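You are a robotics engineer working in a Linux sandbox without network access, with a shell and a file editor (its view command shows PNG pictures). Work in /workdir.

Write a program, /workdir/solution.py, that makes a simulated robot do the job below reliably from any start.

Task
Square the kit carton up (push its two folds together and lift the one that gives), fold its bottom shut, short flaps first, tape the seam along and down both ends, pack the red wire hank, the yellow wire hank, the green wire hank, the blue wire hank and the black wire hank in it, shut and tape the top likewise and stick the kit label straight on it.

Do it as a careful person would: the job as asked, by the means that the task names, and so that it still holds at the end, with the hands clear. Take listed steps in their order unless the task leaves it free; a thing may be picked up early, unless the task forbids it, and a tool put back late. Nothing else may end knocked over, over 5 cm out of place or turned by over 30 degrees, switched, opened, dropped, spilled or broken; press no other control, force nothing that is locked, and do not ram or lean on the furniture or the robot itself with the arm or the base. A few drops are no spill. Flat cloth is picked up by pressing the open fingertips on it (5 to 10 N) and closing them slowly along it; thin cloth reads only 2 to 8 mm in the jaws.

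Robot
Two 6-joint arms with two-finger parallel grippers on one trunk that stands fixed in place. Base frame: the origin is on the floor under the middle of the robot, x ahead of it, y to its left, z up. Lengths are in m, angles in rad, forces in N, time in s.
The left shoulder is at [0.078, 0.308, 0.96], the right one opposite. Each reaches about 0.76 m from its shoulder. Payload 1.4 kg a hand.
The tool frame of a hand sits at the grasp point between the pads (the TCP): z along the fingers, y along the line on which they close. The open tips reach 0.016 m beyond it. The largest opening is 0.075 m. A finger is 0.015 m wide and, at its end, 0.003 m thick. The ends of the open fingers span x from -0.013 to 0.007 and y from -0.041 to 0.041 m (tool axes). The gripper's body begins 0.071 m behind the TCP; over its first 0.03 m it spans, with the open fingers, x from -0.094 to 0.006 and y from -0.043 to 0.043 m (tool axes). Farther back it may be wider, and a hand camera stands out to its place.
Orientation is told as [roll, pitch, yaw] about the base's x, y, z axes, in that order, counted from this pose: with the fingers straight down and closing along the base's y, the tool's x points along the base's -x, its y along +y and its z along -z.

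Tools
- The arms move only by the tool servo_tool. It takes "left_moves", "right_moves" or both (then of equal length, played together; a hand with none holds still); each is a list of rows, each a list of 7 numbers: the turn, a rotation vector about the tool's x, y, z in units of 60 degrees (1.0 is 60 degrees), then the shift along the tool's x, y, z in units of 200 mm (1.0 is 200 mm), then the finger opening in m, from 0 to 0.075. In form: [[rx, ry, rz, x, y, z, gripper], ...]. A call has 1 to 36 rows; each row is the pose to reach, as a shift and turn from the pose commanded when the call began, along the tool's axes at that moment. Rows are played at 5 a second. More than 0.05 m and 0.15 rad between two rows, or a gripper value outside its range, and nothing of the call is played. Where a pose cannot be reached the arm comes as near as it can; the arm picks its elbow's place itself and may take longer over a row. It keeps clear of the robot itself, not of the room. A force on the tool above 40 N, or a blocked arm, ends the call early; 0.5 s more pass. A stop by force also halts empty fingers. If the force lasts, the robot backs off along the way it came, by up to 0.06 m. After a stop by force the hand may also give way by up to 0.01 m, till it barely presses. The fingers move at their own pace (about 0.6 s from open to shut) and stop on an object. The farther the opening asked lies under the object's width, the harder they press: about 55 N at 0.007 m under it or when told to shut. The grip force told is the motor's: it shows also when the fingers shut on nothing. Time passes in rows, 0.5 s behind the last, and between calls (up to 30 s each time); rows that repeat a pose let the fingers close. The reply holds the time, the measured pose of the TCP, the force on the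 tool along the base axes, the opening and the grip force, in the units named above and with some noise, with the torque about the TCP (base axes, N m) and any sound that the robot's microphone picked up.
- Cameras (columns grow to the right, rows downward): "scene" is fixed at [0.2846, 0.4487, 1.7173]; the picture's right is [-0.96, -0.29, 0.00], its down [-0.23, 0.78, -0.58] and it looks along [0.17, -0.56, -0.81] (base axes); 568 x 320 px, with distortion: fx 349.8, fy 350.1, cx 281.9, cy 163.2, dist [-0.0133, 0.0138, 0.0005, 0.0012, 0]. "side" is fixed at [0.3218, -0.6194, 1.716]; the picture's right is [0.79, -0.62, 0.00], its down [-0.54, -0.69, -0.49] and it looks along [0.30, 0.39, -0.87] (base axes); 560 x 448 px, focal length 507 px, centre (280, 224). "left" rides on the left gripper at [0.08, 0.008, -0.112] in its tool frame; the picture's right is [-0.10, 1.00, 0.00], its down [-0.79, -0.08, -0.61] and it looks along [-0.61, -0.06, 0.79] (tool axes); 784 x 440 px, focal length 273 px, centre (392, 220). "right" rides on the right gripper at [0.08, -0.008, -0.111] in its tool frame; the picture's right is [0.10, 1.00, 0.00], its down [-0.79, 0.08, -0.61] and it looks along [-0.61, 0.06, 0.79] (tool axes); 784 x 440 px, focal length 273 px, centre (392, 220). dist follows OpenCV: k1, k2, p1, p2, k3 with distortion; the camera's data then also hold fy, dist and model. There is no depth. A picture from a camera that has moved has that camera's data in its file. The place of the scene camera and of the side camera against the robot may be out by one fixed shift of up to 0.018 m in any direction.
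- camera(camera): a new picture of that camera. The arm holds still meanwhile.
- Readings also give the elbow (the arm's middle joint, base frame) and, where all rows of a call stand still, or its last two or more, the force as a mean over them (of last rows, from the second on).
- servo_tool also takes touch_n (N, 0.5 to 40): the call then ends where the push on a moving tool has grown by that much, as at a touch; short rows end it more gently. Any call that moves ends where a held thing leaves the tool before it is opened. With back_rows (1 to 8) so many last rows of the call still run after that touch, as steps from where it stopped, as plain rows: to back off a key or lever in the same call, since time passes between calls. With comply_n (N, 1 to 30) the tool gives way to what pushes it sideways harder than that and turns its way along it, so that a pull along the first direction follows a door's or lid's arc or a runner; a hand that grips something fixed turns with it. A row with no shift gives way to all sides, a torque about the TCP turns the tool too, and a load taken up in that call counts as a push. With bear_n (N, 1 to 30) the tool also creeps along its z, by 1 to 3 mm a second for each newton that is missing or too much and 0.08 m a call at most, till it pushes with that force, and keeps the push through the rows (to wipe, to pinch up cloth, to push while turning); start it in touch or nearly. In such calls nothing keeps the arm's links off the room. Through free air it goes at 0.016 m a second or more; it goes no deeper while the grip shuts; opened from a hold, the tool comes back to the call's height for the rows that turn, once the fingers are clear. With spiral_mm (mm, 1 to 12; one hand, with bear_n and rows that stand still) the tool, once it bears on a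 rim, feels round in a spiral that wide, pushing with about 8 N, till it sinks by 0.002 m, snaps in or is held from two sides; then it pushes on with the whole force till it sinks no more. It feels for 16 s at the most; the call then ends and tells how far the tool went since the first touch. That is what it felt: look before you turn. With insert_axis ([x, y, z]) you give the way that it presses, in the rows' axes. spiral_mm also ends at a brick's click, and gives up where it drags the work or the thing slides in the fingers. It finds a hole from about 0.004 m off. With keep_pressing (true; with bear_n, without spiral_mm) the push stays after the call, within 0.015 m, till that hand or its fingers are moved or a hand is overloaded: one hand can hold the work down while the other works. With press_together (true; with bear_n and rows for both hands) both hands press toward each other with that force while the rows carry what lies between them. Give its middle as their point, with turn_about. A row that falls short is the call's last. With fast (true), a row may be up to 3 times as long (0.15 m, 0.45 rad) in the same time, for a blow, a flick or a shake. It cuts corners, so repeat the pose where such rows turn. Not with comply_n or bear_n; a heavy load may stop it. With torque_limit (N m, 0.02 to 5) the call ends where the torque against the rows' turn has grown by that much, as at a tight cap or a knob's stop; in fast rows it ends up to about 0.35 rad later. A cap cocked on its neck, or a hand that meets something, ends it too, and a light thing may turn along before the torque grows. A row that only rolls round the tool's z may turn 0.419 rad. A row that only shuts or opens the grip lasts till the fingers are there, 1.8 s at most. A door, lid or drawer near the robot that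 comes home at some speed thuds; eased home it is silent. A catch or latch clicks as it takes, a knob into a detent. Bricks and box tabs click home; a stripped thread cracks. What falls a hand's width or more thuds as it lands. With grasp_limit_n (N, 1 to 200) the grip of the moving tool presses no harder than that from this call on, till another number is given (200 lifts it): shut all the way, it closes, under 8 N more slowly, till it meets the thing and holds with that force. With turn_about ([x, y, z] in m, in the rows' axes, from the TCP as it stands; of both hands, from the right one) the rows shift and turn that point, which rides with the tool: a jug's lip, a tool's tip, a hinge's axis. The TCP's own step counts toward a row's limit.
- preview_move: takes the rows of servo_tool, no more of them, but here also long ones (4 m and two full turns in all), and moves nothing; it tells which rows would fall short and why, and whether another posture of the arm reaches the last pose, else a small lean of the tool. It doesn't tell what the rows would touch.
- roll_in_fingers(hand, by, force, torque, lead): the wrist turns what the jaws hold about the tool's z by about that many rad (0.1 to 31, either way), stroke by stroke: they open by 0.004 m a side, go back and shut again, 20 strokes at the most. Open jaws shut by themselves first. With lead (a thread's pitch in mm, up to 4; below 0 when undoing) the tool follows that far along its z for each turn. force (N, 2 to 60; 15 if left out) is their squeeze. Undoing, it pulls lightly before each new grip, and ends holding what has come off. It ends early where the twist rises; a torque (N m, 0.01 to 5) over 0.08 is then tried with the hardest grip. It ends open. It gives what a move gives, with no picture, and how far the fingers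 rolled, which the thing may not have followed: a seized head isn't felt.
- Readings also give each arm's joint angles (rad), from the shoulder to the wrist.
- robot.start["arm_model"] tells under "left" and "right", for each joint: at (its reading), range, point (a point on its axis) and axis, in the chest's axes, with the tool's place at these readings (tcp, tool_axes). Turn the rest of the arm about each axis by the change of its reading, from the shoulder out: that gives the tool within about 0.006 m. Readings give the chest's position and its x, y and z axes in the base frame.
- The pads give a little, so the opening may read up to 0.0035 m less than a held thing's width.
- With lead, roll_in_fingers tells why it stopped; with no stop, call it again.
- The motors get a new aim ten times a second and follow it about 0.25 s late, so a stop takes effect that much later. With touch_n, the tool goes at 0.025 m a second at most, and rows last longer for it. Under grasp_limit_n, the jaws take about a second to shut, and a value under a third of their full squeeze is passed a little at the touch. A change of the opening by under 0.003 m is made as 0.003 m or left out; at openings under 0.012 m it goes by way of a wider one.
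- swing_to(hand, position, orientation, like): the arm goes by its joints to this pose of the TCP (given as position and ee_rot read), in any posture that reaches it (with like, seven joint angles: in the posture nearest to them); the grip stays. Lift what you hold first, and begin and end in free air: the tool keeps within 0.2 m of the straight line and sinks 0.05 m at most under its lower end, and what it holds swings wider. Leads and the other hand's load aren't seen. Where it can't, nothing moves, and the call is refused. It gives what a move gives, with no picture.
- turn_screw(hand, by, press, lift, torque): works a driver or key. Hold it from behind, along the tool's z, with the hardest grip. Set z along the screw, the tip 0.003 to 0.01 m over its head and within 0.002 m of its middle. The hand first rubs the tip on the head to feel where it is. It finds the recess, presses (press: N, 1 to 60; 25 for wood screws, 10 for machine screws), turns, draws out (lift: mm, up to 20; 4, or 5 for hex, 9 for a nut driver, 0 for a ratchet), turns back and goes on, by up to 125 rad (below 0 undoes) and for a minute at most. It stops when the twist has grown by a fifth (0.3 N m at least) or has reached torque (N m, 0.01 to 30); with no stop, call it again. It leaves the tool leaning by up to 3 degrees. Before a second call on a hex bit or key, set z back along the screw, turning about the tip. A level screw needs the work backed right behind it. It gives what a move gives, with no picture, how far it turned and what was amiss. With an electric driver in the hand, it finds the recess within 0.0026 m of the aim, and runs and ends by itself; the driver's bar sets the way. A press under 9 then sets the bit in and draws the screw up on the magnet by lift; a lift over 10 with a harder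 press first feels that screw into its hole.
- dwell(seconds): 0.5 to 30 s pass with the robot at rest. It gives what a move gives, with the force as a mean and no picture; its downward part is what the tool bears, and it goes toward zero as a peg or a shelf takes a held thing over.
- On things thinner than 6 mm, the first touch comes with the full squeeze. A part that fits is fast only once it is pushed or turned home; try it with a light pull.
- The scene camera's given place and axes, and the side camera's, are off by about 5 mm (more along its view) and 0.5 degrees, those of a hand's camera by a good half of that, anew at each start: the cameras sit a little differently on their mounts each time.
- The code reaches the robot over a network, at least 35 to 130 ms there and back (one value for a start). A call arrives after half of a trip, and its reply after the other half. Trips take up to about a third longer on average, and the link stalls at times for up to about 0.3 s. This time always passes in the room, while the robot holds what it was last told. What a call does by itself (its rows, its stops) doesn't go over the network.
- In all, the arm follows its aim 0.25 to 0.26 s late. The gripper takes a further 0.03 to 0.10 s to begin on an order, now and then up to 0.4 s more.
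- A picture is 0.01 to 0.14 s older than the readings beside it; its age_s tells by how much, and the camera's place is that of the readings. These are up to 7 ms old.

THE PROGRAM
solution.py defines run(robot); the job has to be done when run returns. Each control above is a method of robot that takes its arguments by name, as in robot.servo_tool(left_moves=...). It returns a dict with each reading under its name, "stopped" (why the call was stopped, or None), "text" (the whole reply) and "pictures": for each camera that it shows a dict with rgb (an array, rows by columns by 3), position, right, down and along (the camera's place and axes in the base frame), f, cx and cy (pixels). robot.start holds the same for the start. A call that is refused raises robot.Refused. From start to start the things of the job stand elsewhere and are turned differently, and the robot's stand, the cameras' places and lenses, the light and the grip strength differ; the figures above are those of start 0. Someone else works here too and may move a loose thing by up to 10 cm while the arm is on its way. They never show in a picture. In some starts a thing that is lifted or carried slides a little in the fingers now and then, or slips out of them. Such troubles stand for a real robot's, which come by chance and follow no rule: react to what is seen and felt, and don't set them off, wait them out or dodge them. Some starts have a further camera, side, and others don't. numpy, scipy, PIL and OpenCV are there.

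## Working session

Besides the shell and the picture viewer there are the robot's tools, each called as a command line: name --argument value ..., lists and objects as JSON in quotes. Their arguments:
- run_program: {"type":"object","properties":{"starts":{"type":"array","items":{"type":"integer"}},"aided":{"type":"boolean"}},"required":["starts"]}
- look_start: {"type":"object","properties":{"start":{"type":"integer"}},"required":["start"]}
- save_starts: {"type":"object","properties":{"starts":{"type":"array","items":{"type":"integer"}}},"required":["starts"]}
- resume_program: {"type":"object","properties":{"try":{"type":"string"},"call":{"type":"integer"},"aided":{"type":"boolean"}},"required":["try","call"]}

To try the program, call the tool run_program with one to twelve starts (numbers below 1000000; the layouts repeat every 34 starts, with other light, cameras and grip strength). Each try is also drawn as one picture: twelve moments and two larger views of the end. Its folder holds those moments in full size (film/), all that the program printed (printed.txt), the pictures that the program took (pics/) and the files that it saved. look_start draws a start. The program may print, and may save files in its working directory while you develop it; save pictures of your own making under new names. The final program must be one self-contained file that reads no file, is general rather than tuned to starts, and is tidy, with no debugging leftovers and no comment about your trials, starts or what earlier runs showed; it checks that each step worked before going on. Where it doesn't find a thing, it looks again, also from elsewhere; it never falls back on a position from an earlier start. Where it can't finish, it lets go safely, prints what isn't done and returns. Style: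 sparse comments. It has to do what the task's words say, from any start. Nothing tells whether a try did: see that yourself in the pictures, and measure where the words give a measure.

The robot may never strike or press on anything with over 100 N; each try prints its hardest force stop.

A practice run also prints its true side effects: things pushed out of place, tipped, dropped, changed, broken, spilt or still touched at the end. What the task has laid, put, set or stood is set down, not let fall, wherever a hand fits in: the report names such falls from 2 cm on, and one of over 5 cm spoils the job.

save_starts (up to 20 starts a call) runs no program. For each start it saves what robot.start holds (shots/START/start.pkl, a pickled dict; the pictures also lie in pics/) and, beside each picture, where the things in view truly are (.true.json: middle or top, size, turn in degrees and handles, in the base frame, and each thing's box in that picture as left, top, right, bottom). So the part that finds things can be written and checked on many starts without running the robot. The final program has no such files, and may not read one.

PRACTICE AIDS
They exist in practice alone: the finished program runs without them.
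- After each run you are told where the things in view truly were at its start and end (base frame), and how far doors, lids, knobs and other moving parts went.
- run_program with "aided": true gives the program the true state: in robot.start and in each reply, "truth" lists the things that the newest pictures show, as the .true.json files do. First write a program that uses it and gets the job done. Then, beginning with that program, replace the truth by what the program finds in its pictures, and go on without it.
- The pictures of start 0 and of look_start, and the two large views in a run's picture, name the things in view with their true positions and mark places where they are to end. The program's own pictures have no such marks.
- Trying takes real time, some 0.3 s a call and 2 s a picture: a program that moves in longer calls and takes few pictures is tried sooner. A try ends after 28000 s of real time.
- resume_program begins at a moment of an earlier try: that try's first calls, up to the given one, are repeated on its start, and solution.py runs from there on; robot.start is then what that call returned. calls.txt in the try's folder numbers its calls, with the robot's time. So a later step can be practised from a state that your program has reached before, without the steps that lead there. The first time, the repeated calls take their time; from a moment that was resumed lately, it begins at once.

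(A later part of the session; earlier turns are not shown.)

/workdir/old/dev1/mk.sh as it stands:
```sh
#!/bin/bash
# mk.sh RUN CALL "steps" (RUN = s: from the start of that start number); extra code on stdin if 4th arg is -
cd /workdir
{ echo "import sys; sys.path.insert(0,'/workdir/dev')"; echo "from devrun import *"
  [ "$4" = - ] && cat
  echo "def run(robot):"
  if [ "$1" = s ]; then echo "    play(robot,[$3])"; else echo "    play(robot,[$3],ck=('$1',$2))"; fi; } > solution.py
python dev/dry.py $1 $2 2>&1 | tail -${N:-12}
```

```bash
cd /workdir && sed -n 1,420p src/job.py
```

```text
from see import *

TIP = vec(-0.003, 0, 0.016)
SAFE = 0.96
ROLLER, GRIP = vec(0.105, -0.062, 0.028), vec(-0.095, -0.026, 0.026)
GUN_HAND = tool_axes(leaning(X, 40), y=Y)
SURVEY = {'left': [(-0.5, 0.5, 1.1, 1.3, 0.1, -0.7), (0, 0.4, 1.6, 1.3, 0.7, 0.3), (-0.8, -0.2, 2.1, 0.5, -0.3, 0.8),
                   (-0.3, 0.6, 1.2, 1.2, 0.4, 1.5), (-0.8, 0.1, 1.8, 1.2, -0.4, 1.7)],
          'right': [(0.3, 0.6, 1.2, 1.3, -0.1, 0.2), (0.4, 0.1, 1.9, 1.1, 0.2, 1), (-0.4, -0.1, 2, 1.4, -0.8, 1.9),
                    (0.2, 0.5, 1.6, 1.2, -0.9, -0.1), (0.5, 0, 1.9, 0.4, 0.4, -1.1)]}


def tip(p, R, g=None, push=None, finger=0):
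    """Waypoint with the fingertips' middle at p, or the tip of the finger on that side of the tool's y."""
    return p - R @ (TIP + finger * (g or 0) / 2 * Y), R, g, push


def tip_of(hand, finger=0):
    return hand.pos + hand.rot @ (TIP + finger * hand.opening / 2 * Y)


def hand_points(g):
    """Points on the fingers, the gripper's body and the camera, in tool axes."""
    fingers = [(x, side * (g / 2 + 0.003 + 0.028 * k), 0.016 - 0.08 * k) for k in np.linspace(0, 1, 7) for side in (-1, 1)
               for x in np.linspace(0.006, -0.012 - 0.07 * k, 3)]
    body = [(x, y, z) for x in (-0.094, -0.044, 0.006) for y in (-0.043, 0, 0.043) for z in (-0.071, -0.1, -0.19)]
    camera = [(x, y, z) for x, z in ((0.035, -0.115), (0.065, -0.113), (0.097, -0.099), (0.112, -0.118)) for y in (-0.025, 0.025)]
    return np.array(fingers + body + camera)


def facing(toward, lean):
    """The hand leaning that way, its fingers closing across it."""
    return tool_axes(leaning(toward, lean), x=-toward)


def flat_at(middle, angle):
    return Carton('lying', middle, angle, walls=2, give=(0.5, 0.1, 0.1))


def rim(half, angle=0.0, shift=0 * X):
    """Points round a level rectangle."""
    steps = np.linspace(-1, 1, 15)
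    return (np.array([(a * half[0], b * half[1], 0) for a in steps for b in steps if max(abs(a), abs(b)) == 1]) + shift) @ turn(Z, -angle)


def short_of(value, wanted):
    return np.maximum(wanted - value, 0)


def range_from(hand, p):
    return np.linalg.norm((p - hand.arm.base)[..., :2], axis=-1)


class Job:
    def __init__(self, rig):
        self.rig, self.eyes = rig, Eyes(rig)
        self.left, self.right = self.hands = rig.hands

    def home(self, hand):
        return vec(0.3, 0.3 * hand.sign, 1.0), DOWN, None

    def survey(self):
        rig, eyes = self.rig, self.eyes
        shots = [(name, picture, 0) for name, picture in rig.robot.start['pictures'].items()]
        for k in range(5):
            rig.travel({h: [(*h.arm.tcp(vec(*SURVEY[h.side][k])), 0)] for h in self.hands}, hold=2)
            shots += [eyes.shoot(side) for side in SIDES]
        rig.travel({h: [self.home(h)] for h in self.hands})
        shots += [eyes.shoot(name) for name in eyes.fixed]
        print('survey', eyes.survey(shots))

    def best_place(self, outline, wish, limits):
        """The place near wish where the outline keeps clear of gun, feeder and leaflet, and the limits are least passed."""
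        places = GRID[near(wish, 0.16)][::2] + TABLE * Z
        room = clearance(places[:, None] + outline, self.eyes.fixtures()).min(1)
        return places[np.argmin(np.linalg.norm((places - wish)[:, :2], axis=1) + 8 * (short_of(room, 0.02) + limits(places)))]

    def plan(self):
        """Choose where to open the carton, where to fold and fill it (bench) and where to tape it (spot)."""
        front, R = self.eyes.front, self.right
        outline = np.vstack([rim((0.115, 0.17)), rim((0.03, 0.02), 0, -0.22 * Y), rim((0.115, 0.03), 0, 0.22 * Y + 0.06 * Z)])
        self.opening_place = self.best_place(outline, vec(0.45, -0.23, 0), lambda p: short_of(p[:, 0], front + 0.09) + short_of(p[:, 1], -0.28))
        outline = np.array([0.125 * az(a) for a in np.arange(32) * np.pi / 16])
        self.bench = self.best_place(outline, vec(0.4, -0.13, 0), lambda p: short_of(p[:, 0], front + 0.1))
        outline = np.vstack([rim((0.11, 0.08)), rim((0.04, 0.03), 0, 0.135 * X)])
        self.spot = self.best_place(outline, vec(0.44, -0.14, 0), lambda p: short_of(p[:, 0], front + 0.1) + short_of(range_from(R, p), 0.39))
        print('plan', self.opening_place, self.bench, self.spot)

    def work_area(self):
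        flat = self.eyes.carton
        turning = wrap(-np.pi / 2 - flat.state[2])
        swept = [block(flat.origin + k * (self.opening_place - flat.origin), SAFE, az(flat.state[2] + k * turning), (0.175, 0.12))
                 for k in np.linspace(0, 1, 6)]
        return swept + [block(self.opening_place + 0.02 * Y, SAFE, X, (0.125, 0.19)),
                        block(self.bench, SAFE, radius=0.13), block(self.spot, SAFE, radius=0.12)]

    def hank_grip(self, hand, p, blocks):
        """The hand's pose across a hank at p that keeps clearest of the blocks; None if out of reach."""
        options, points = [], hand_points(OPEN)
        for lean in (0, 12, 24, 36, 44):
            for angle in rad(np.arange(-105, 106, 15)):
                toward = turn(Z, angle) @ hand.arm.outward(p)
                at, R = tip(at_height(p, TABLE + 0.005 + 0.008 * np.sin(rad(lean))) + 0.0001 * lean * toward, facing(toward, lean))[:2]
                if min(hand.arm.ik(at + up * Z, R)[1] for up in (0, 0.08)) > 0.04:
                    room = min(clearance(at + points @ R.T, blocks).min(), 0.025)
                    options.append((room - 0.003 * abs(angle) - 0.0002 * lean, at, R))
        return max(options, key=lambda o: o[0])[1:] if options else None

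    def over(self, hand, p, R, g, height):
        """Rise to that height and go on to above p."""
        way = [(at_height(hand.p, height), None, None)] if hand.p[2] < height - 0.01 else []
        self.rig.travel({hand: way + [(at_height(p, height), R, g)]})

    def take_hank(self, hand, colour, height):
        rig, eyes = self.rig, self.eyes
        for _ in range(6):
            seen = eyes.hanks[colour]
            p, R = self.hank_grip(hand, seen, eyes.blocks(colour))
            self.over(hand, p, R, OPEN, height)
            rig.go(hand, p + 0.07 * Z)
            rig.settle(hand)
            if not eyes.see_hank(colour, [hand.side, *eyes.fixed]):
                raise Failed(f'the {colour} hank is not to be seen')
            print('hank moved', eyes.hanks[colour] - seen)
            if norm(eyes.hanks[colour] - seen) > 0.02:
                continue
            p = p + (eyes.hanks[colour] - seen) * LEVEL
            rig.go(hand, p + 0.03 * Z, step=0.02)
            rig.settle(hand)
            rig.go(hand, p, step=0.012)
            rig.go(hand, g=0, hold=3)
            rig.go(hand, p + 0.04 * Z)
            if 0.03 < hand.opening < 0.066:
                return
            rig.go(hand, p, step=0.02)
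            rig.go(hand, g=OPEN, hold=2)
        raise Failed(f'the {colour} hank cannot be gripped')

    def parking_place(self, hand, colour, area):
        eyes, L = self.eyes, self.left
        places = GRID[::2, ::2].reshape(-1, 3) + HANK_Z * Z
        x, y = places.T[:2]
        lacks = (short_of(clearance(places, area), 0.04) + short_of(x, eyes.front + 0.04) + short_of(eyes.side - 0.04, y)
                 + short_of(0.6, range_from(hand, places)) + short_of(0.6, range_from(L, places)) + short_of(range_from(L, places), 0.25))
        crowding = short_of(clearance(places, eyes.blocks(colour)), 0.065)
        return places[np.argmin(30 * lacks + 10 * crowding + np.linalg.norm(places - eyes.hanks[colour], axis=1) + 2 * short_of(0.45, range_from(L, places)))]

    def clear_hanks(self):
        """Lay the hanks that are in the carton's way, or far off, where the left hand has them near."""
        rig, eyes, L, area = self.rig, self.eyes, self.left, self.work_area()
        for colour in sorted(COLOURS, key=lambda c: -eyes.hanks[c][1]):
            p = eyes.hanks[colour]
            if clearance(p, area) > 0.03 and range_from(L, p) < 0.62:
                continue
            hand = L if range_from(L, p) < max(0.62, range_from(self.right, p)) else self.right
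            other = self.hands[hand is L]
            if norm(other.p - self.home(other)[0]) > 0.02:
                self.over(other, *self.home(other), 0.9)
            self.take_hank(hand, colour, 0.87)
            place = self.parking_place(hand, colour, area)
            p, R = self.hank_grip(hand, place, eyes.blocks(colour))
            self.over(hand, p, R, None, 0.87)
            rig.go(hand, p + 0.03 * Z)
            rig.settle(hand)
            rig.go(hand, p + 0.002 * Z, step=0.012)
            rig.go(hand, g=OPEN, hold=2)
            rig.go(hand, p + 0.07 * Z)
            eyes.hanks[colour] = place
            eyes.see_hank(colour, [hand.side])
            print('parked', colour, place, eyes.hanks[colour])

    def gaze(self, hand, p, distance=0.27):
        """Waypoint from which the hand's camera has p in plain view."""
        R = facing(hand.arm.outward(p), 35)
        return p - distance * R[:, 2], R, 0

    def place_flat(self):
        """Slide the flat carton, under one or two fingertips, to where both hands can squeeze it."""
        rig, eyes, L, R = self.rig, self.eyes, self.left, self.right
        for _ in range(9):
            start, angle = eyes.carton.origin, eyes.carton.state[2]
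            turning, off = wrap(-np.pi / 2 - angle), self.opening_place - start
            if abs(turning) < rad(8) and norm(off) < 0.02:
                return
            hands = self.hands if range_from(L, start + 0.085 * Y) < 0.65 else [R]
            share = min(1, rad(50) / abs(turning)) if len(hands) > 1 else 0
            turning *= share
            end = self.opening_place if share == 1 else self.best_place(
                np.vstack([rim((0.175, 0.12), angle + k * turning) for k in (0.5, 1)]), self.opening_place, lambda p: 0)

            def touch(hand, k):
                p = start + k * (end - start) + 0.008 * Z + 0.09 * (len(hands) - 1) * hand.sign * az(np.pi / 2 + (k - 0.5) * turning)
                return p, facing(hand.arm.outward(p), 40), 0
            rig.travel({h: [(at_height(h.p, max(h.p[2], 0.9)), None, None), tip(touch(h, 0)[0] + 0.1 * Z, *touch(h, 0)[1:])] for h in hands})
            self.land({h: touch(h, 0) for h in hands})
            beyond = {h: 0.1 + 0.011 / max(norm(touch(h, 1)[0] - touch(h, 0)[0]), 0.01) for h in hands}
            rig.move({h: [tip(*touch(h, k), -8 * Z) for k in np.linspace(0, 1 + beyond[h], 7)] for h in hands}, step=0.012, hold=2)
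            rig.move({h: [(h.p + 0.03 * Z, None, None)] for h in hands}, step=0.015)
            rig.travel({h: [self.gaze(h, end + 0.06 * h.sign * Y)] for h in hands})
            eyes.see_carton(flat_at(end, angle + turning), [h.side for h in hands] + eyes.fixed, rad([0, -25, 25]))
        raise Failed('the flat carton cannot be slid into place')

    def land(self, goals):
        """Lower the fingertips till they bear on what lies at about these points."""
        self.rig.move({h: [tip(p + 0.02 * Z, R, g)] for h, (p, R, g) in goals.items()})
        depth = {h: 0.002 for h in goals}
        while depth:
            self.rig.move({h: [tip(goals[h][0] - d * Z, *goals[h][1:])] for h, d in depth.items()}, step=0.004)
            depth = {h: d + 0.005 for h, d in depth.items() if h.pos[2] - h.p[2] < 0.006 and d < 0.014}

    def square_up(self):
        for g in (0.011, 0.008, 0.014, 0.011, 0.005, 0.016):
            self.place_flat()
            if self.squeeze_open(g):
                return
            self.eyes.see_carton(self.eyes.carton, ['left', 'right', 'scene'])
        raise Failed('the carton does not open')

    def squeeze_open(self, g):
        """Push the folds together and lift the raised one. The rear finger on the table sets the height of the other."""
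        rig, L, R = self.rig, self.left, self.right
        for _ in range(3):
            c, u, v = self.eyes.carton.origin, *self.eyes.carton.axes.T[:2]
            stop = tool_axes(leaning(u, 23) + 0.2 * v, y=-u) @ turn(Z, -0.1)
            ram = tool_axes(leaning(-u, 25) + 0.2 * v, y=-u) @ turn(Z, 0.1)
            a, b = c - 0.186 * u, c + (0.186 + g / 2) * u + 0.003 * Z
            rig.travel({L: [tip(a + 0.1 * Z, stop, 0)], R: [tip(b + 0.1 * Z, ram, g)]})
            self.eyes.see_carton(flat_at(c, heading(u)), ['left', 'right', 'scene'])
            if norm(self.eyes.carton.origin - c) + 0.17 * norm(self.eyes.carton.axes[:, 0] - u) < 0.007:
                break
        self.land({L: (a, stop, 0), R: (b, ram, g)})
        low, l0, r0 = L.pos[2], L.pos, R.pos

        def span():
            return (tip_of(R, 1) - tip_of(L)) @ u
        for _ in range(8):
            before = span()
            l0 = l0 + u * ((L.pos - l0) @ u + np.clip(before - 0.335, 0.006, 0.02))
            rig.move({L: [(l0, stop, 0, 4 * u - 3 * Z)], R: [(r0, ram, g, -4 * Z)]}, step=0.008)
            if before - span() < 0.003 and span() < 0.348:
                break
        l0, r0, corner = at_height(L.pos, low), at_height(R.pos, r0[2]), tip_of(R, 1)

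        def anchor(force):
            return l0, stop, 0, force * u - 6 * Z

        def lift(angle, force):
            return r0 + WIDE * (np.cos(rad(angle)) * u + np.sin(rad(angle)) * Z - u), ram, g, -force * u
        rig.move({L: [anchor(8)], R: [(r0, ram, g, -8 * u - 4 * Z)]})
        flat = span()
        for force, angle in ((15, 0), (20, 2), (21, 6), (20, 10), (14, 18), (8, 27)):
            rig.move({L: [anchor(force)], R: [lift(angle, force)]})
            print('span', flat, span())
            if span() < flat - 0.016 and angle < 3:
                break
        if angle > 20 and span() < flat - 0.011:
            rig.move({L: [anchor(2)] * 7, R: [lift(40, 4)] + [lift(a, 1) for a in (55, 70, 85, 70, 55, 42)]})
            self.break_creases(u, corner - WIDE * u, l0 + stop @ TIP, stop)
            return True
        rig.move({L: [anchor(5), anchor(0)], R: [lift(min(angle, 5), 5), lift(0, 0)]}, step=0.015)
        rig.move({L: [(l0 - 0.008 * u + 0.01 * Z, stop, 0), (l0 - 0.015 * u + 0.1 * Z, stop, 0)],
                  R: [(r0 + 0.012 * u + 0.004 * Z, ram, g), (r0 + 0.025 * u + 0.1 * Z, ram, g)]}, step=0.015)
        return False

    def break_creases(self, u, hinge, fold, stop):
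        """Lay the tube over the other way, so that it springs back to square."""
        rig, L, R = self.rig, self.left, self.right
        v = cross(Z, u)

        def cap(angle, back=0.044, up=0.0, lean=30, push=None):
            corner = at_height(hinge, TABLE + 2 * BOARD) + WIDE * (np.cos(rad(angle)) * u + np.sin(rad(angle)) * Z)
            return tip(corner - back * u + up * Z, tool_axes(leaning(-u, lean) + 0.2 * v, y=-u), 0.05, push, 1)
        stop = turn(v, -rad(14)) @ stop
        rig.move({L: [tip(fold, stop, 0, -5 * Z)], R: [(R.p + 0.03 * u, None, None), cap(40, -0.01, 0.04), cap(40, 0.006, 0.035)]})
        rig.settle(R)
        rig.move({R: [cap(28, 0.02)]}, step=0.02)
        rig.move({R: [cap(32, 0.055), cap(42, 0.058), cap(55, 0.056), cap(70, 0.052), cap(85, 0.046, push=-2 * u),
                      cap(97, push=-2 * u - 5 * Z), cap(99, push=-13 * Z)]}, step=0.02)
        rig.move({L: [tip(fold - back * u + up * Z, stop) for back, up in ((0.02, 0.015), (0.1, 0.16), (0.2, 0.2))]})
        rig.move({R: [cap(a, lean=lean, push=-f * Z) for a, lean, f in ((110, 25, 9), (120, 15, 6), (130, 3, 3), (138, 3, 3))]}, step=0.02)
        rig.call('dwell', seconds=8)
        rig.move({R: [cap(a, lean=3, push=-3 * Z) for a in (130, 115, 100, 93)] + [cap(90, up=0.05, lean=3)]}, step=0.02)
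        self.eyes.carton = Carton('lying', hinge - LONG / 2 * u, heading(u), give=(15, 3, 3))

    def stand_up(self):
        """Take the lying tube by its upper near flap and set it down on its other end."""
        rig, R = self.rig, self.right
        rig.move({R: [(R.p + 0.05 * Z, None, None)]})
        self.eyes.see_carton(self.eyes.carton, ['left', 'right', 'scene'])
        tube = self.eyes.carton
        u, v = tube.axes.T[:2]
        level = tool_axes(v, x=u)

        def pitch(angle):
            return turn(u, -rad(angle)) @ level
        grip = tube.origin + (0.02 + WIDE / 2 * np.cos(tube.state[3])) * u - 0.1 * v + 0.158 * Z
        back = -0.05 * pitch(30)[:, 2]
        rig.move({R: [(grip + back + 0.08 * Z, pitch(60), 0.05), (grip + back, pitch(30), 0.05)]})
        rig.settle(R)
        rig.go(R, grip)
        rig.go(R, g=0, hold=4)
        top = self.bench + vec(0.07, -0.02, 0.22)
        hang = turn(Z, -heading(v)) @ pitch(90)
        rig.move({R: [(grip + 0.06 * Z, pitch(45), 0), (top + vec(-0.09, 0, 0.06), hang, 0)]}, hold=2)
        rig.move({R: [(top + vec(-0.035, 0, 0.025), hang, 0), (top, hang, 0)]}, step=0.01)
        rig.go(R, g=0.04, hold=3)
        rig.go(R, top + 0.06 * Z)
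        self.eyes.carton = Carton('inverted', self.bench, -np.pi / 2)

    def hinge_height(self):
        return TABLE + HIGH + (FLAP - 0.003 if self.eyes.carton.rest == 'inverted' else 0)

    def finger_on_flap(self, hand, c, across, half, angle, force=0.0, out=0.0, up=0.0):
        inward = -hand.sign * across
        along = Z * np.cos(rad(angle)) + inward * np.sin(rad(angle))
        normal = inward * np.cos(rad(angle)) - Z * np.sin(rad(angle))
        ahead = cross(across, Z)
        R = tool_axes(leaning(inward, np.interp(angle, (93, 120, 150), (32, 15, 5))) + 0.28 * ahead, x=-ahead)
        return tip(c - (half + out) * inward + 0.052 * along - 0.005 * normal + up * Z, R, 0, force * normal)

    def fold_pair(self, long, most):
        """Fold two opposite flaps in, one with each hand."""
        rig, box = self.rig, self.eyes.carton

        def on(hand, *args, **more):
            c = at_height(box.origin, self.hinge_height() + BOARD * long)
            return self.finger_on_flap(hand, c, cross(Z, box.along()) if long else box.along(Y), (WIDE if long else LONG) / 2, *args, **more)
        rig.travel({h: [(at_height(h.p, max(h.p[2], self.hinge_height() + 0.12)), None, None), on(h, 0, out=0.04, up=0.08)] for h in self.hands})
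        self.eyes.see_carton(box, ['left', 'right', 'scene'])
        rig.move({h: [on(h, 0, out=0.03, up=0.07), on(h, 0, out=0.02)] for h in self.hands})
        rig.settle(*self.hands)
        rig.move({h: [on(h, 0), on(h, 15, 3)] + [on(h, a, 4) for a in np.linspace(30, most, 8)] for h in self.hands}, step=0.012)
        return on

    def fold_short(self):
        on = self.fold_pair(False, 150)
        self.rig.call('dwell', seconds=2)
        self.rig.move({h: [on(h, 125), on(h, 100), on(h, 70, up=0.04)] for h in self.hands}, step=0.012)
        self.eyes.carton.state[[4, 6]] = rad(87)

    def turn_box(self):
        """Take the box by its far long flap and turn it so that its seam points ahead."""
        rig, L, R, box = self.rig, self.left, self.right, self.eyes.carton
        rig.move({L: [(L.p + 0.04 * Z, None, None), (vec(0.36, 0.15, 1.02), None, None)], R: [(R.p + 0.06 * Z, None, None)]})
        self.eyes.see_carton(box, ['right', 'scene'])
        along = box.along(Y)
        grip = at_height(box.origin, self.hinge_height() + 0.056) + (WIDE / 2 + 0.002) * cross(along, Z)
        hold = facing(along, 20)
        seam = turn(Z, -rad(14 if box.sealed else 21)) @ R.arm.outward(self.spot)
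        end = at_height(self.spot, grip[2]) + (WIDE / 2 + 0.002) * cross(seam, Z)
        rig.move({R: [(grip + 0.06 * Z, hold, 0.05), (grip, None, None)]})
        rig.go(R, g=0, hold=4)
        rig.move({R: [(grip + 0.008 * Z, None, None), (end + 0.008 * Z, facing(seam, 20), None), (end, None, None)]})
        rig.go(R, g=0.04, hold=3)
        rig.go(R, end + 0.05 * Z)
        box.state[:3] = *self.spot[:2], heading(seam)

    def lid(self):
        """Middle of the shut flaps' top, the seam's direction and the one to its left."""
        box = self.eyes.carton
        return at_height(box.origin, self.hinge_height() + 0.005), box.along(), cross(Z, box.along())

    def bar(self, along, across, up=0.0, force=0.0, lean=55):
        """The shut left fingers, laid from the left onto the top of the box."""
        c, s, w = self.lid()
        return tip(c + along * s + across * w + (up + 0.003) * Z, tool_axes(leaning(-w, lean) + 0.3 * s, x=-s), 0, -force * Z)

    def fold_long(self):
        rig, L, R = self.rig, self.left, self.right
        self.fold_pair(True, 92)
        w = self.lid()[2]
        rig.move({L: [self.bar(-0.005, 0.025, 0.008, 2, 40), self.bar(-0.05, 0.02, 0.008, 2), self.bar(-0.055, -0.015, 0.007, 2),
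                      self.bar(-0.055, -0.015, 0, 11.5)]}, step=0.015)
        rig.move({R: [(R.p + 0.04 * Z - 0.03 * w, None, None), (R.p + 0.1 * Z - 0.12 * w, None, OPEN)]})
        self.eyes.carton.state[4:] = np.pi / 2
        self.eyes.see_carton(self.eyes.carton, ['left', 'right', 'scene'])

    def take_gun(self):
        rig, R, gun = self.rig, self.right, self.eyes.gun
        p, rot = self.rest = gun.origin + gun.axes @ GRIP, gun.axes @ GUN_HAND
        rig.travel({R: [(p + 0.14 * Z, rot, OPEN)]})
        rig.go(R, p + 0.06 * Z)
        rig.settle(R)
        rig.go(R, p, step=0.015)
        rig.go(R, g=0, hold=3)
        R.weight = 4.5, GUN_HAND.T @ (vec(-0.005, -0.01, 0.026) - GRIP)
        rig.go(R, p + 0.2 * Z)

    def put_gun_back(self):
        rig, R = self.rig, self.right
        p, rot = self.rest
        rig.travel({R: [(p + 0.24 * Z, rot, None), (p + 0.12 * Z, rot, None)]})
        rig.go(R, p + 0.02 * Z)
        rig.settle(R)
        rig.go(R, p - 0.002 * Z, step=0.005)
        R.weight = None
        rig.go(R, p, hold=2)
        rig.go(R, g=0.06, hold=3)
        rig.go(R, p + 0.12 * Z)

    def tape(self):
        """Stick the end on the far wall, roll up it, along the seam and down the near wall, and tip the blade in."""
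        rig, L, R = self.rig, self.left, self.right
        c, s, w = self.lid()
        trim = 0 * X

        def at(along, up, tilt, down=0, ahead=0):
            e1, e2 = leaning(s, tilt), leaning(s, tilt + 90)
            G, force = np.column_stack([e1, e2, cross(e1, e2)]), ahead * s - down * Z
            lever = G @ (ROLLER - GRIP)
            return c + trim + along * s + (0.012 + up) * Z - lever, G @ GUN_HAND, None, np.r_[force, cross(lever, force)]

        def roller():
            return R.pos + R.rot @ GUN_HAND.T @ (ROLLER - GRIP) - c - 0.012 * Z

        def roll(*poses, **options):
            nonlocal trim
            rig.move({R: [at(*pose) for pose in poses]}, **{'step': 0.008, **options})
            print('roller', roller() @ s, roller() @ w, roller()[2])
            trim = np.clip(trim @ w - 0.5 * roller() @ w, -0.012, 0.012) * w
```

```bash
cd /workdir && sed -n 420,520p src/job.py; sed -n 340,392p old/dev2/job.py; cat dev/mk.sh dev/lg.sh
```

```text
            trim = np.clip(trim @ w - 0.5 * roller() @ w, -0.012, 0.012) * w

        def brace(force):
            rig.go(L, push=force * s - 11 * Z)
        rig.travel({R: [at(0.13, 0.02, 28)]})
        rig.move({R: [at(0.13, -0.06, 17)]}, step=0.02)
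        rig.settle(R)
        brace(4)
        held = L.pos
        roll((0.112, -0.06, 17), (0.112, -0.06, 17, 0, -5), step=0.006, hold=3)
        roll((0.112, -0.025, 20, -2, -5), (0.112, -0.018, 21, -2), (0.115, 0.012, 25), (0.09, 0.012, 25))
        roll((0.085, 0, 25, 7, -1), (0.06, 0, 27, 7, -2))
        roll((0.03, 0, 30, 7, -2))
        shift = (L.pos - held) @ s * s
        self.eyes.carton.state[:2] += shift[:2]
        c = c + shift
        rig.move({L: [self.bar(-0.055, -0.015, 0.022), self.bar(-0.06, 0.05, 0.022), self.bar(-0.06, 0.05, 0.004), self.bar(-0.06, 0.05, 0, 12)]}, step=0.015)
        roll((-0.025, 0, 38, 7, -2))
        roll((-0.075, 0, 46, 7, -2))
        roll((-0.095, 0, 49, 4, -2), (-0.127, 0.002, 50, 0, -2))
        edge = -0.127
        while roller() @ s > -0.121 and edge > -0.15:
            edge -= 0.007
            roll((edge, 0.002, 50, 0, -2))
        brace(-3)
        roll((edge + 0.003, -0.03, 50, 2, -1), (-0.112, -0.036, 50, 2, 1), (-0.112, -0.04, 50, 1, 5), (-0.112, -0.085, 50, 2, 5))
        roll((-0.112, -0.085, 38, 0, 4), swing=0.04, hold=2)
        rig.move({R: [at(-0.135, -0.08, 38), at(-0.135, 0.03, 30)]}, step=0.02)
        rig.move({L: [self.bar(-0.06, 0.05, 0.025), self.bar(-0.06, 0.18, 0.12, lean=35)]})

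    def tip_over(self):
        """Hang the box between two fingertips, so that it swings onto its far end wall, and set it down."""
        rig, eyes = self.rig, self.eyes

        def through(*steps, **options):
            def pose(h, middle, gap=0.0, squeeze=0.0):
                inward = -h.sign * across
                R = tool_axes(leaning(inward, 44) + 0.35 * ahead, x=-ahead)
                return tip(middle - (WIDE / 2 + 0.004 + gap) * inward, R, 0, squeeze * inward)
            rig.move({h: [pose(h, *step) for step in steps] for h in self.hands}, **options)
        c, ahead, across = self.lid()
        through((c - 0.06 * ahead + 0.05 * Z, 0.06))
        eyes.see_carton(eyes.carton, ['left', 'right', 'scene'])
        c, ahead, across = self.lid()
        start = at_height(c, TABLE + 0.102) - 0.06 * ahead
        end = at_height(c, TABLE + 0.158) + max(-0.025, eyes.front + 0.1 - c[0]) * ahead
        through((start, 0.02))
        rig.settle(*self.hands)
        through((start,), (start, 0, 8), step=0.006, hold=2)
        through((start + 0.05 * Z + 0.015 * ahead, 0, 8), (start + 0.09 * Z + 0.025 * ahead, 0, 8),
                (start + 0.122 * Z + 0.025 * ahead, 0, 8), (end + 0.06 * Z + 0.015 * ahead, 0, 8), step=0.012, hold=3)
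        through((end + 0.02 * Z + 0.015 * ahead, 0, 8), (end, 0, 8), step=0.008)
        through((end, 0, 1), (end, 0.025), (end + 0.09 * Z, 0.06), step=0.015)
        eyes.carton = Carton('on end', end, heading(across), sealed=True, give=(2, 4, 4))

    def set_upright(self):
        """Take the box that lies on its end wall by the upper flap and stand it on its bottom."""
        rig, L, R = self.rig, self.left, self.right
        self.eyes.see_carton(self.eyes.carton, ['left', 'right', 'scene'])
        box = self.eyes.carton
        u, v = -box.axes.T[:2]
        level = tool_axes(v * np.cos(rad(10)) - u * np.sin(rad(10)), x=u)

        def pitch(angle):
            return turn(u, -rad(angle)) @ level
        grip = at_height(box.origin, TABLE + 0.205) + 0.01 * u - 0.097 * v
        back = -0.05 * pitch(25)[:, 2]
        rig.travel({L: [self.home(L)], R: [(grip + back + 0.06 * u + 0.04 * Z, pitch(40), 0.05)]})
        rig.go(R, grip + back, pitch(25))
        rig.settle(R)
        rig.go(R, grip)
        rig.go(R, g=0, hold=4)
        out = L.arm.outward(self.bench)
        top = at_height(self.bench, TABLE + 0.147) + 0.102 * out
        hang = turn(Z, heading(out) - heading(v)) @ pitch(90)
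        rig.move({R: [(grip + 0.05 * Z + 0.03 * v, pitch(45), 0), (grip + 0.04 * Z + 0.08 * v, pitch(80), 0), (top + 0.08 * Z, hang, 0)]})
        rig.go(R, top, step=0.01)
        rig.go(R, g=0.04, hold=3)
        rig.go(R, top + 0.06 * Z)
        self.eyes.carton = Carton('upright', self.bench, heading(out), sealed=True, give=(2, 6, 6))
        hanks = self.eyes.hanks()
        c, along = self.eyes.upright()
        p = min(hanks, key=lambda h: norm(h - near))
        blocks = [block(h, TABLE + 0.026, radius=0.026) for h in hanks if h is not p] + self.eyes.fixtures()
        blocks += [block(c, TABLE + 0.165, along, (0.104, 0.074))]
        self.take_hank(self.left, p, blocks)
        self.lay_hank(self.left, to, blocks)

    def put_in(self, hand, c, along, a, side, height):
        rig = self.rig
        across = side * np.cross(Z, along)
        slot = vec(*c[:2], TABLE + height) + a * along
        R = tool_axes(-Z + 0.04 * across + (0.1 + 3 * a) * along, x=across)
        up = lambda h: h * Z - h * 0.6 * R[:, 2] * (1, 1, 0)
        way = [tip(slot + 0.01 * across + up(0.2 - height), R), tip(slot + 0.015 * across + up(0.135 - height), R),
               tip(slot + 0.033 * across + up(0.085 - height), R), tip(slot + 0.035 * across, R)]
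        rig.travel({hand: way[:1]})
        rig.settle(hand)
        rig.move({hand: way[1:]}, step=0.015)
        self.eyes.note('scene')
        rig.go(hand, g=hand.opening + 0.009, hold=2)
        rig.move({hand: way[2::-1]}, step=0.025)

    def pack(self):
        L = self.left
        self.rig.travel({self.right: [(vec(0.3, -0.38, 1.02), DOWN, OPEN)]})
        for a, side, height in ((0.029, -1, 0.036), (-0.029, -1, 0.034), (0.029, 1, 0.036), (-0.029, 1, 0.034), (0, -1, 0.04))[:4]:
            c, along = self.eyes.upright()
            hanks = [h for h in self.eyes.hanks() if norm((h - c)[:2]) > 0.1]
            p = min(hanks, key=lambda h: norm(h - vec(0.06, 0.3, 0.75)))
            blocks = [block(h, TABLE + 0.026, radius=0.026) for h in hanks if h is not p] + self.eyes.fixtures()
            self.take_hank(L, p, blocks + [block(c, TABLE + 0.165, along, (0.104, 0.074))])
            self.put_in(L, c, -along, a, side, height)

    def carry_box(self, spot, yaw, hinge):
        """Take the box by the flap at its right or far right end and set it down at that spot and turn."""
        rig, R = self.rig, self.right
        c, along = self.eyes.upright()
        grip = vec(*c[:2], hinge + 0.055) - (LONG / 2 + 0.002) * along
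        hold = tool_axes(-Z, y=along)
        turning = turn(Z, rad(yaw) - np.arctan2(along[1], along[0]))
        end = vec(*spot[:2], grip[2]) - (LONG / 2 + 0.002) * az(yaw)
        rig.travel({R: [(grip + 0.06 * Z, hold, 0.05)]})
        rig.move({R: [(grip, None, None)]})
        rig.move({R: [(None, None, 0)]}, hold=4)
        rig.move({R: [(grip + 0.008 * Z, None, None), (end + 0.008 * Z, turning @ hold, None), (end, None, None)]})
        rig.move({R: [(None, None, 0.04)]}, hold=3)
        rig.move({R: [(end + 0.06 * Z, None, None)]})
#!/bin/bash
# mk.sh RUN CALL "steps" [-]  (RUN = s: from the start); extra code on stdin if the last arg is -
cd /workdir
{ echo "import sys; sys.path.insert(0,'/workdir/dev')"; echo "from harness import *"
  [ "${@: -1}" = - ] && cat
  echo "def run(robot):"
  if [ "$1" = s ]; then echo "    play(robot,[$2])"; else echo "    play(robot,[$3],ck=('$1',$2))"; fi; } > solution.py
python -c "import solution" && python -m pyflakes src/job.py 2>/dev/null | grep -v "import \*\|may be undefined"; true
#!/bin/bash
cd /workdir; d=$(ls -d runs/${2:-}* | tail -1); echo $d; cat $d/log.txt | sed 's/ o0.0 / /g; s/{.stops so far.*//; s/STOP stopped in row/STOP/; s/\([^0-9]\)0\.\([0-9]\)/\1.\2/g; s/\. / /g; s/\.\]/]/g; s/the force on the tool passed its limit/force/; s/the arm was blocked.*/blocked/' | sed "s/ o.02[12][0-9]*//; s/ {.stopped in.*|/ |/" | grep -v "cam [a-z]*$\|CHECKP" | cut -c1-${1:-190} | head -${H:-70}
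```

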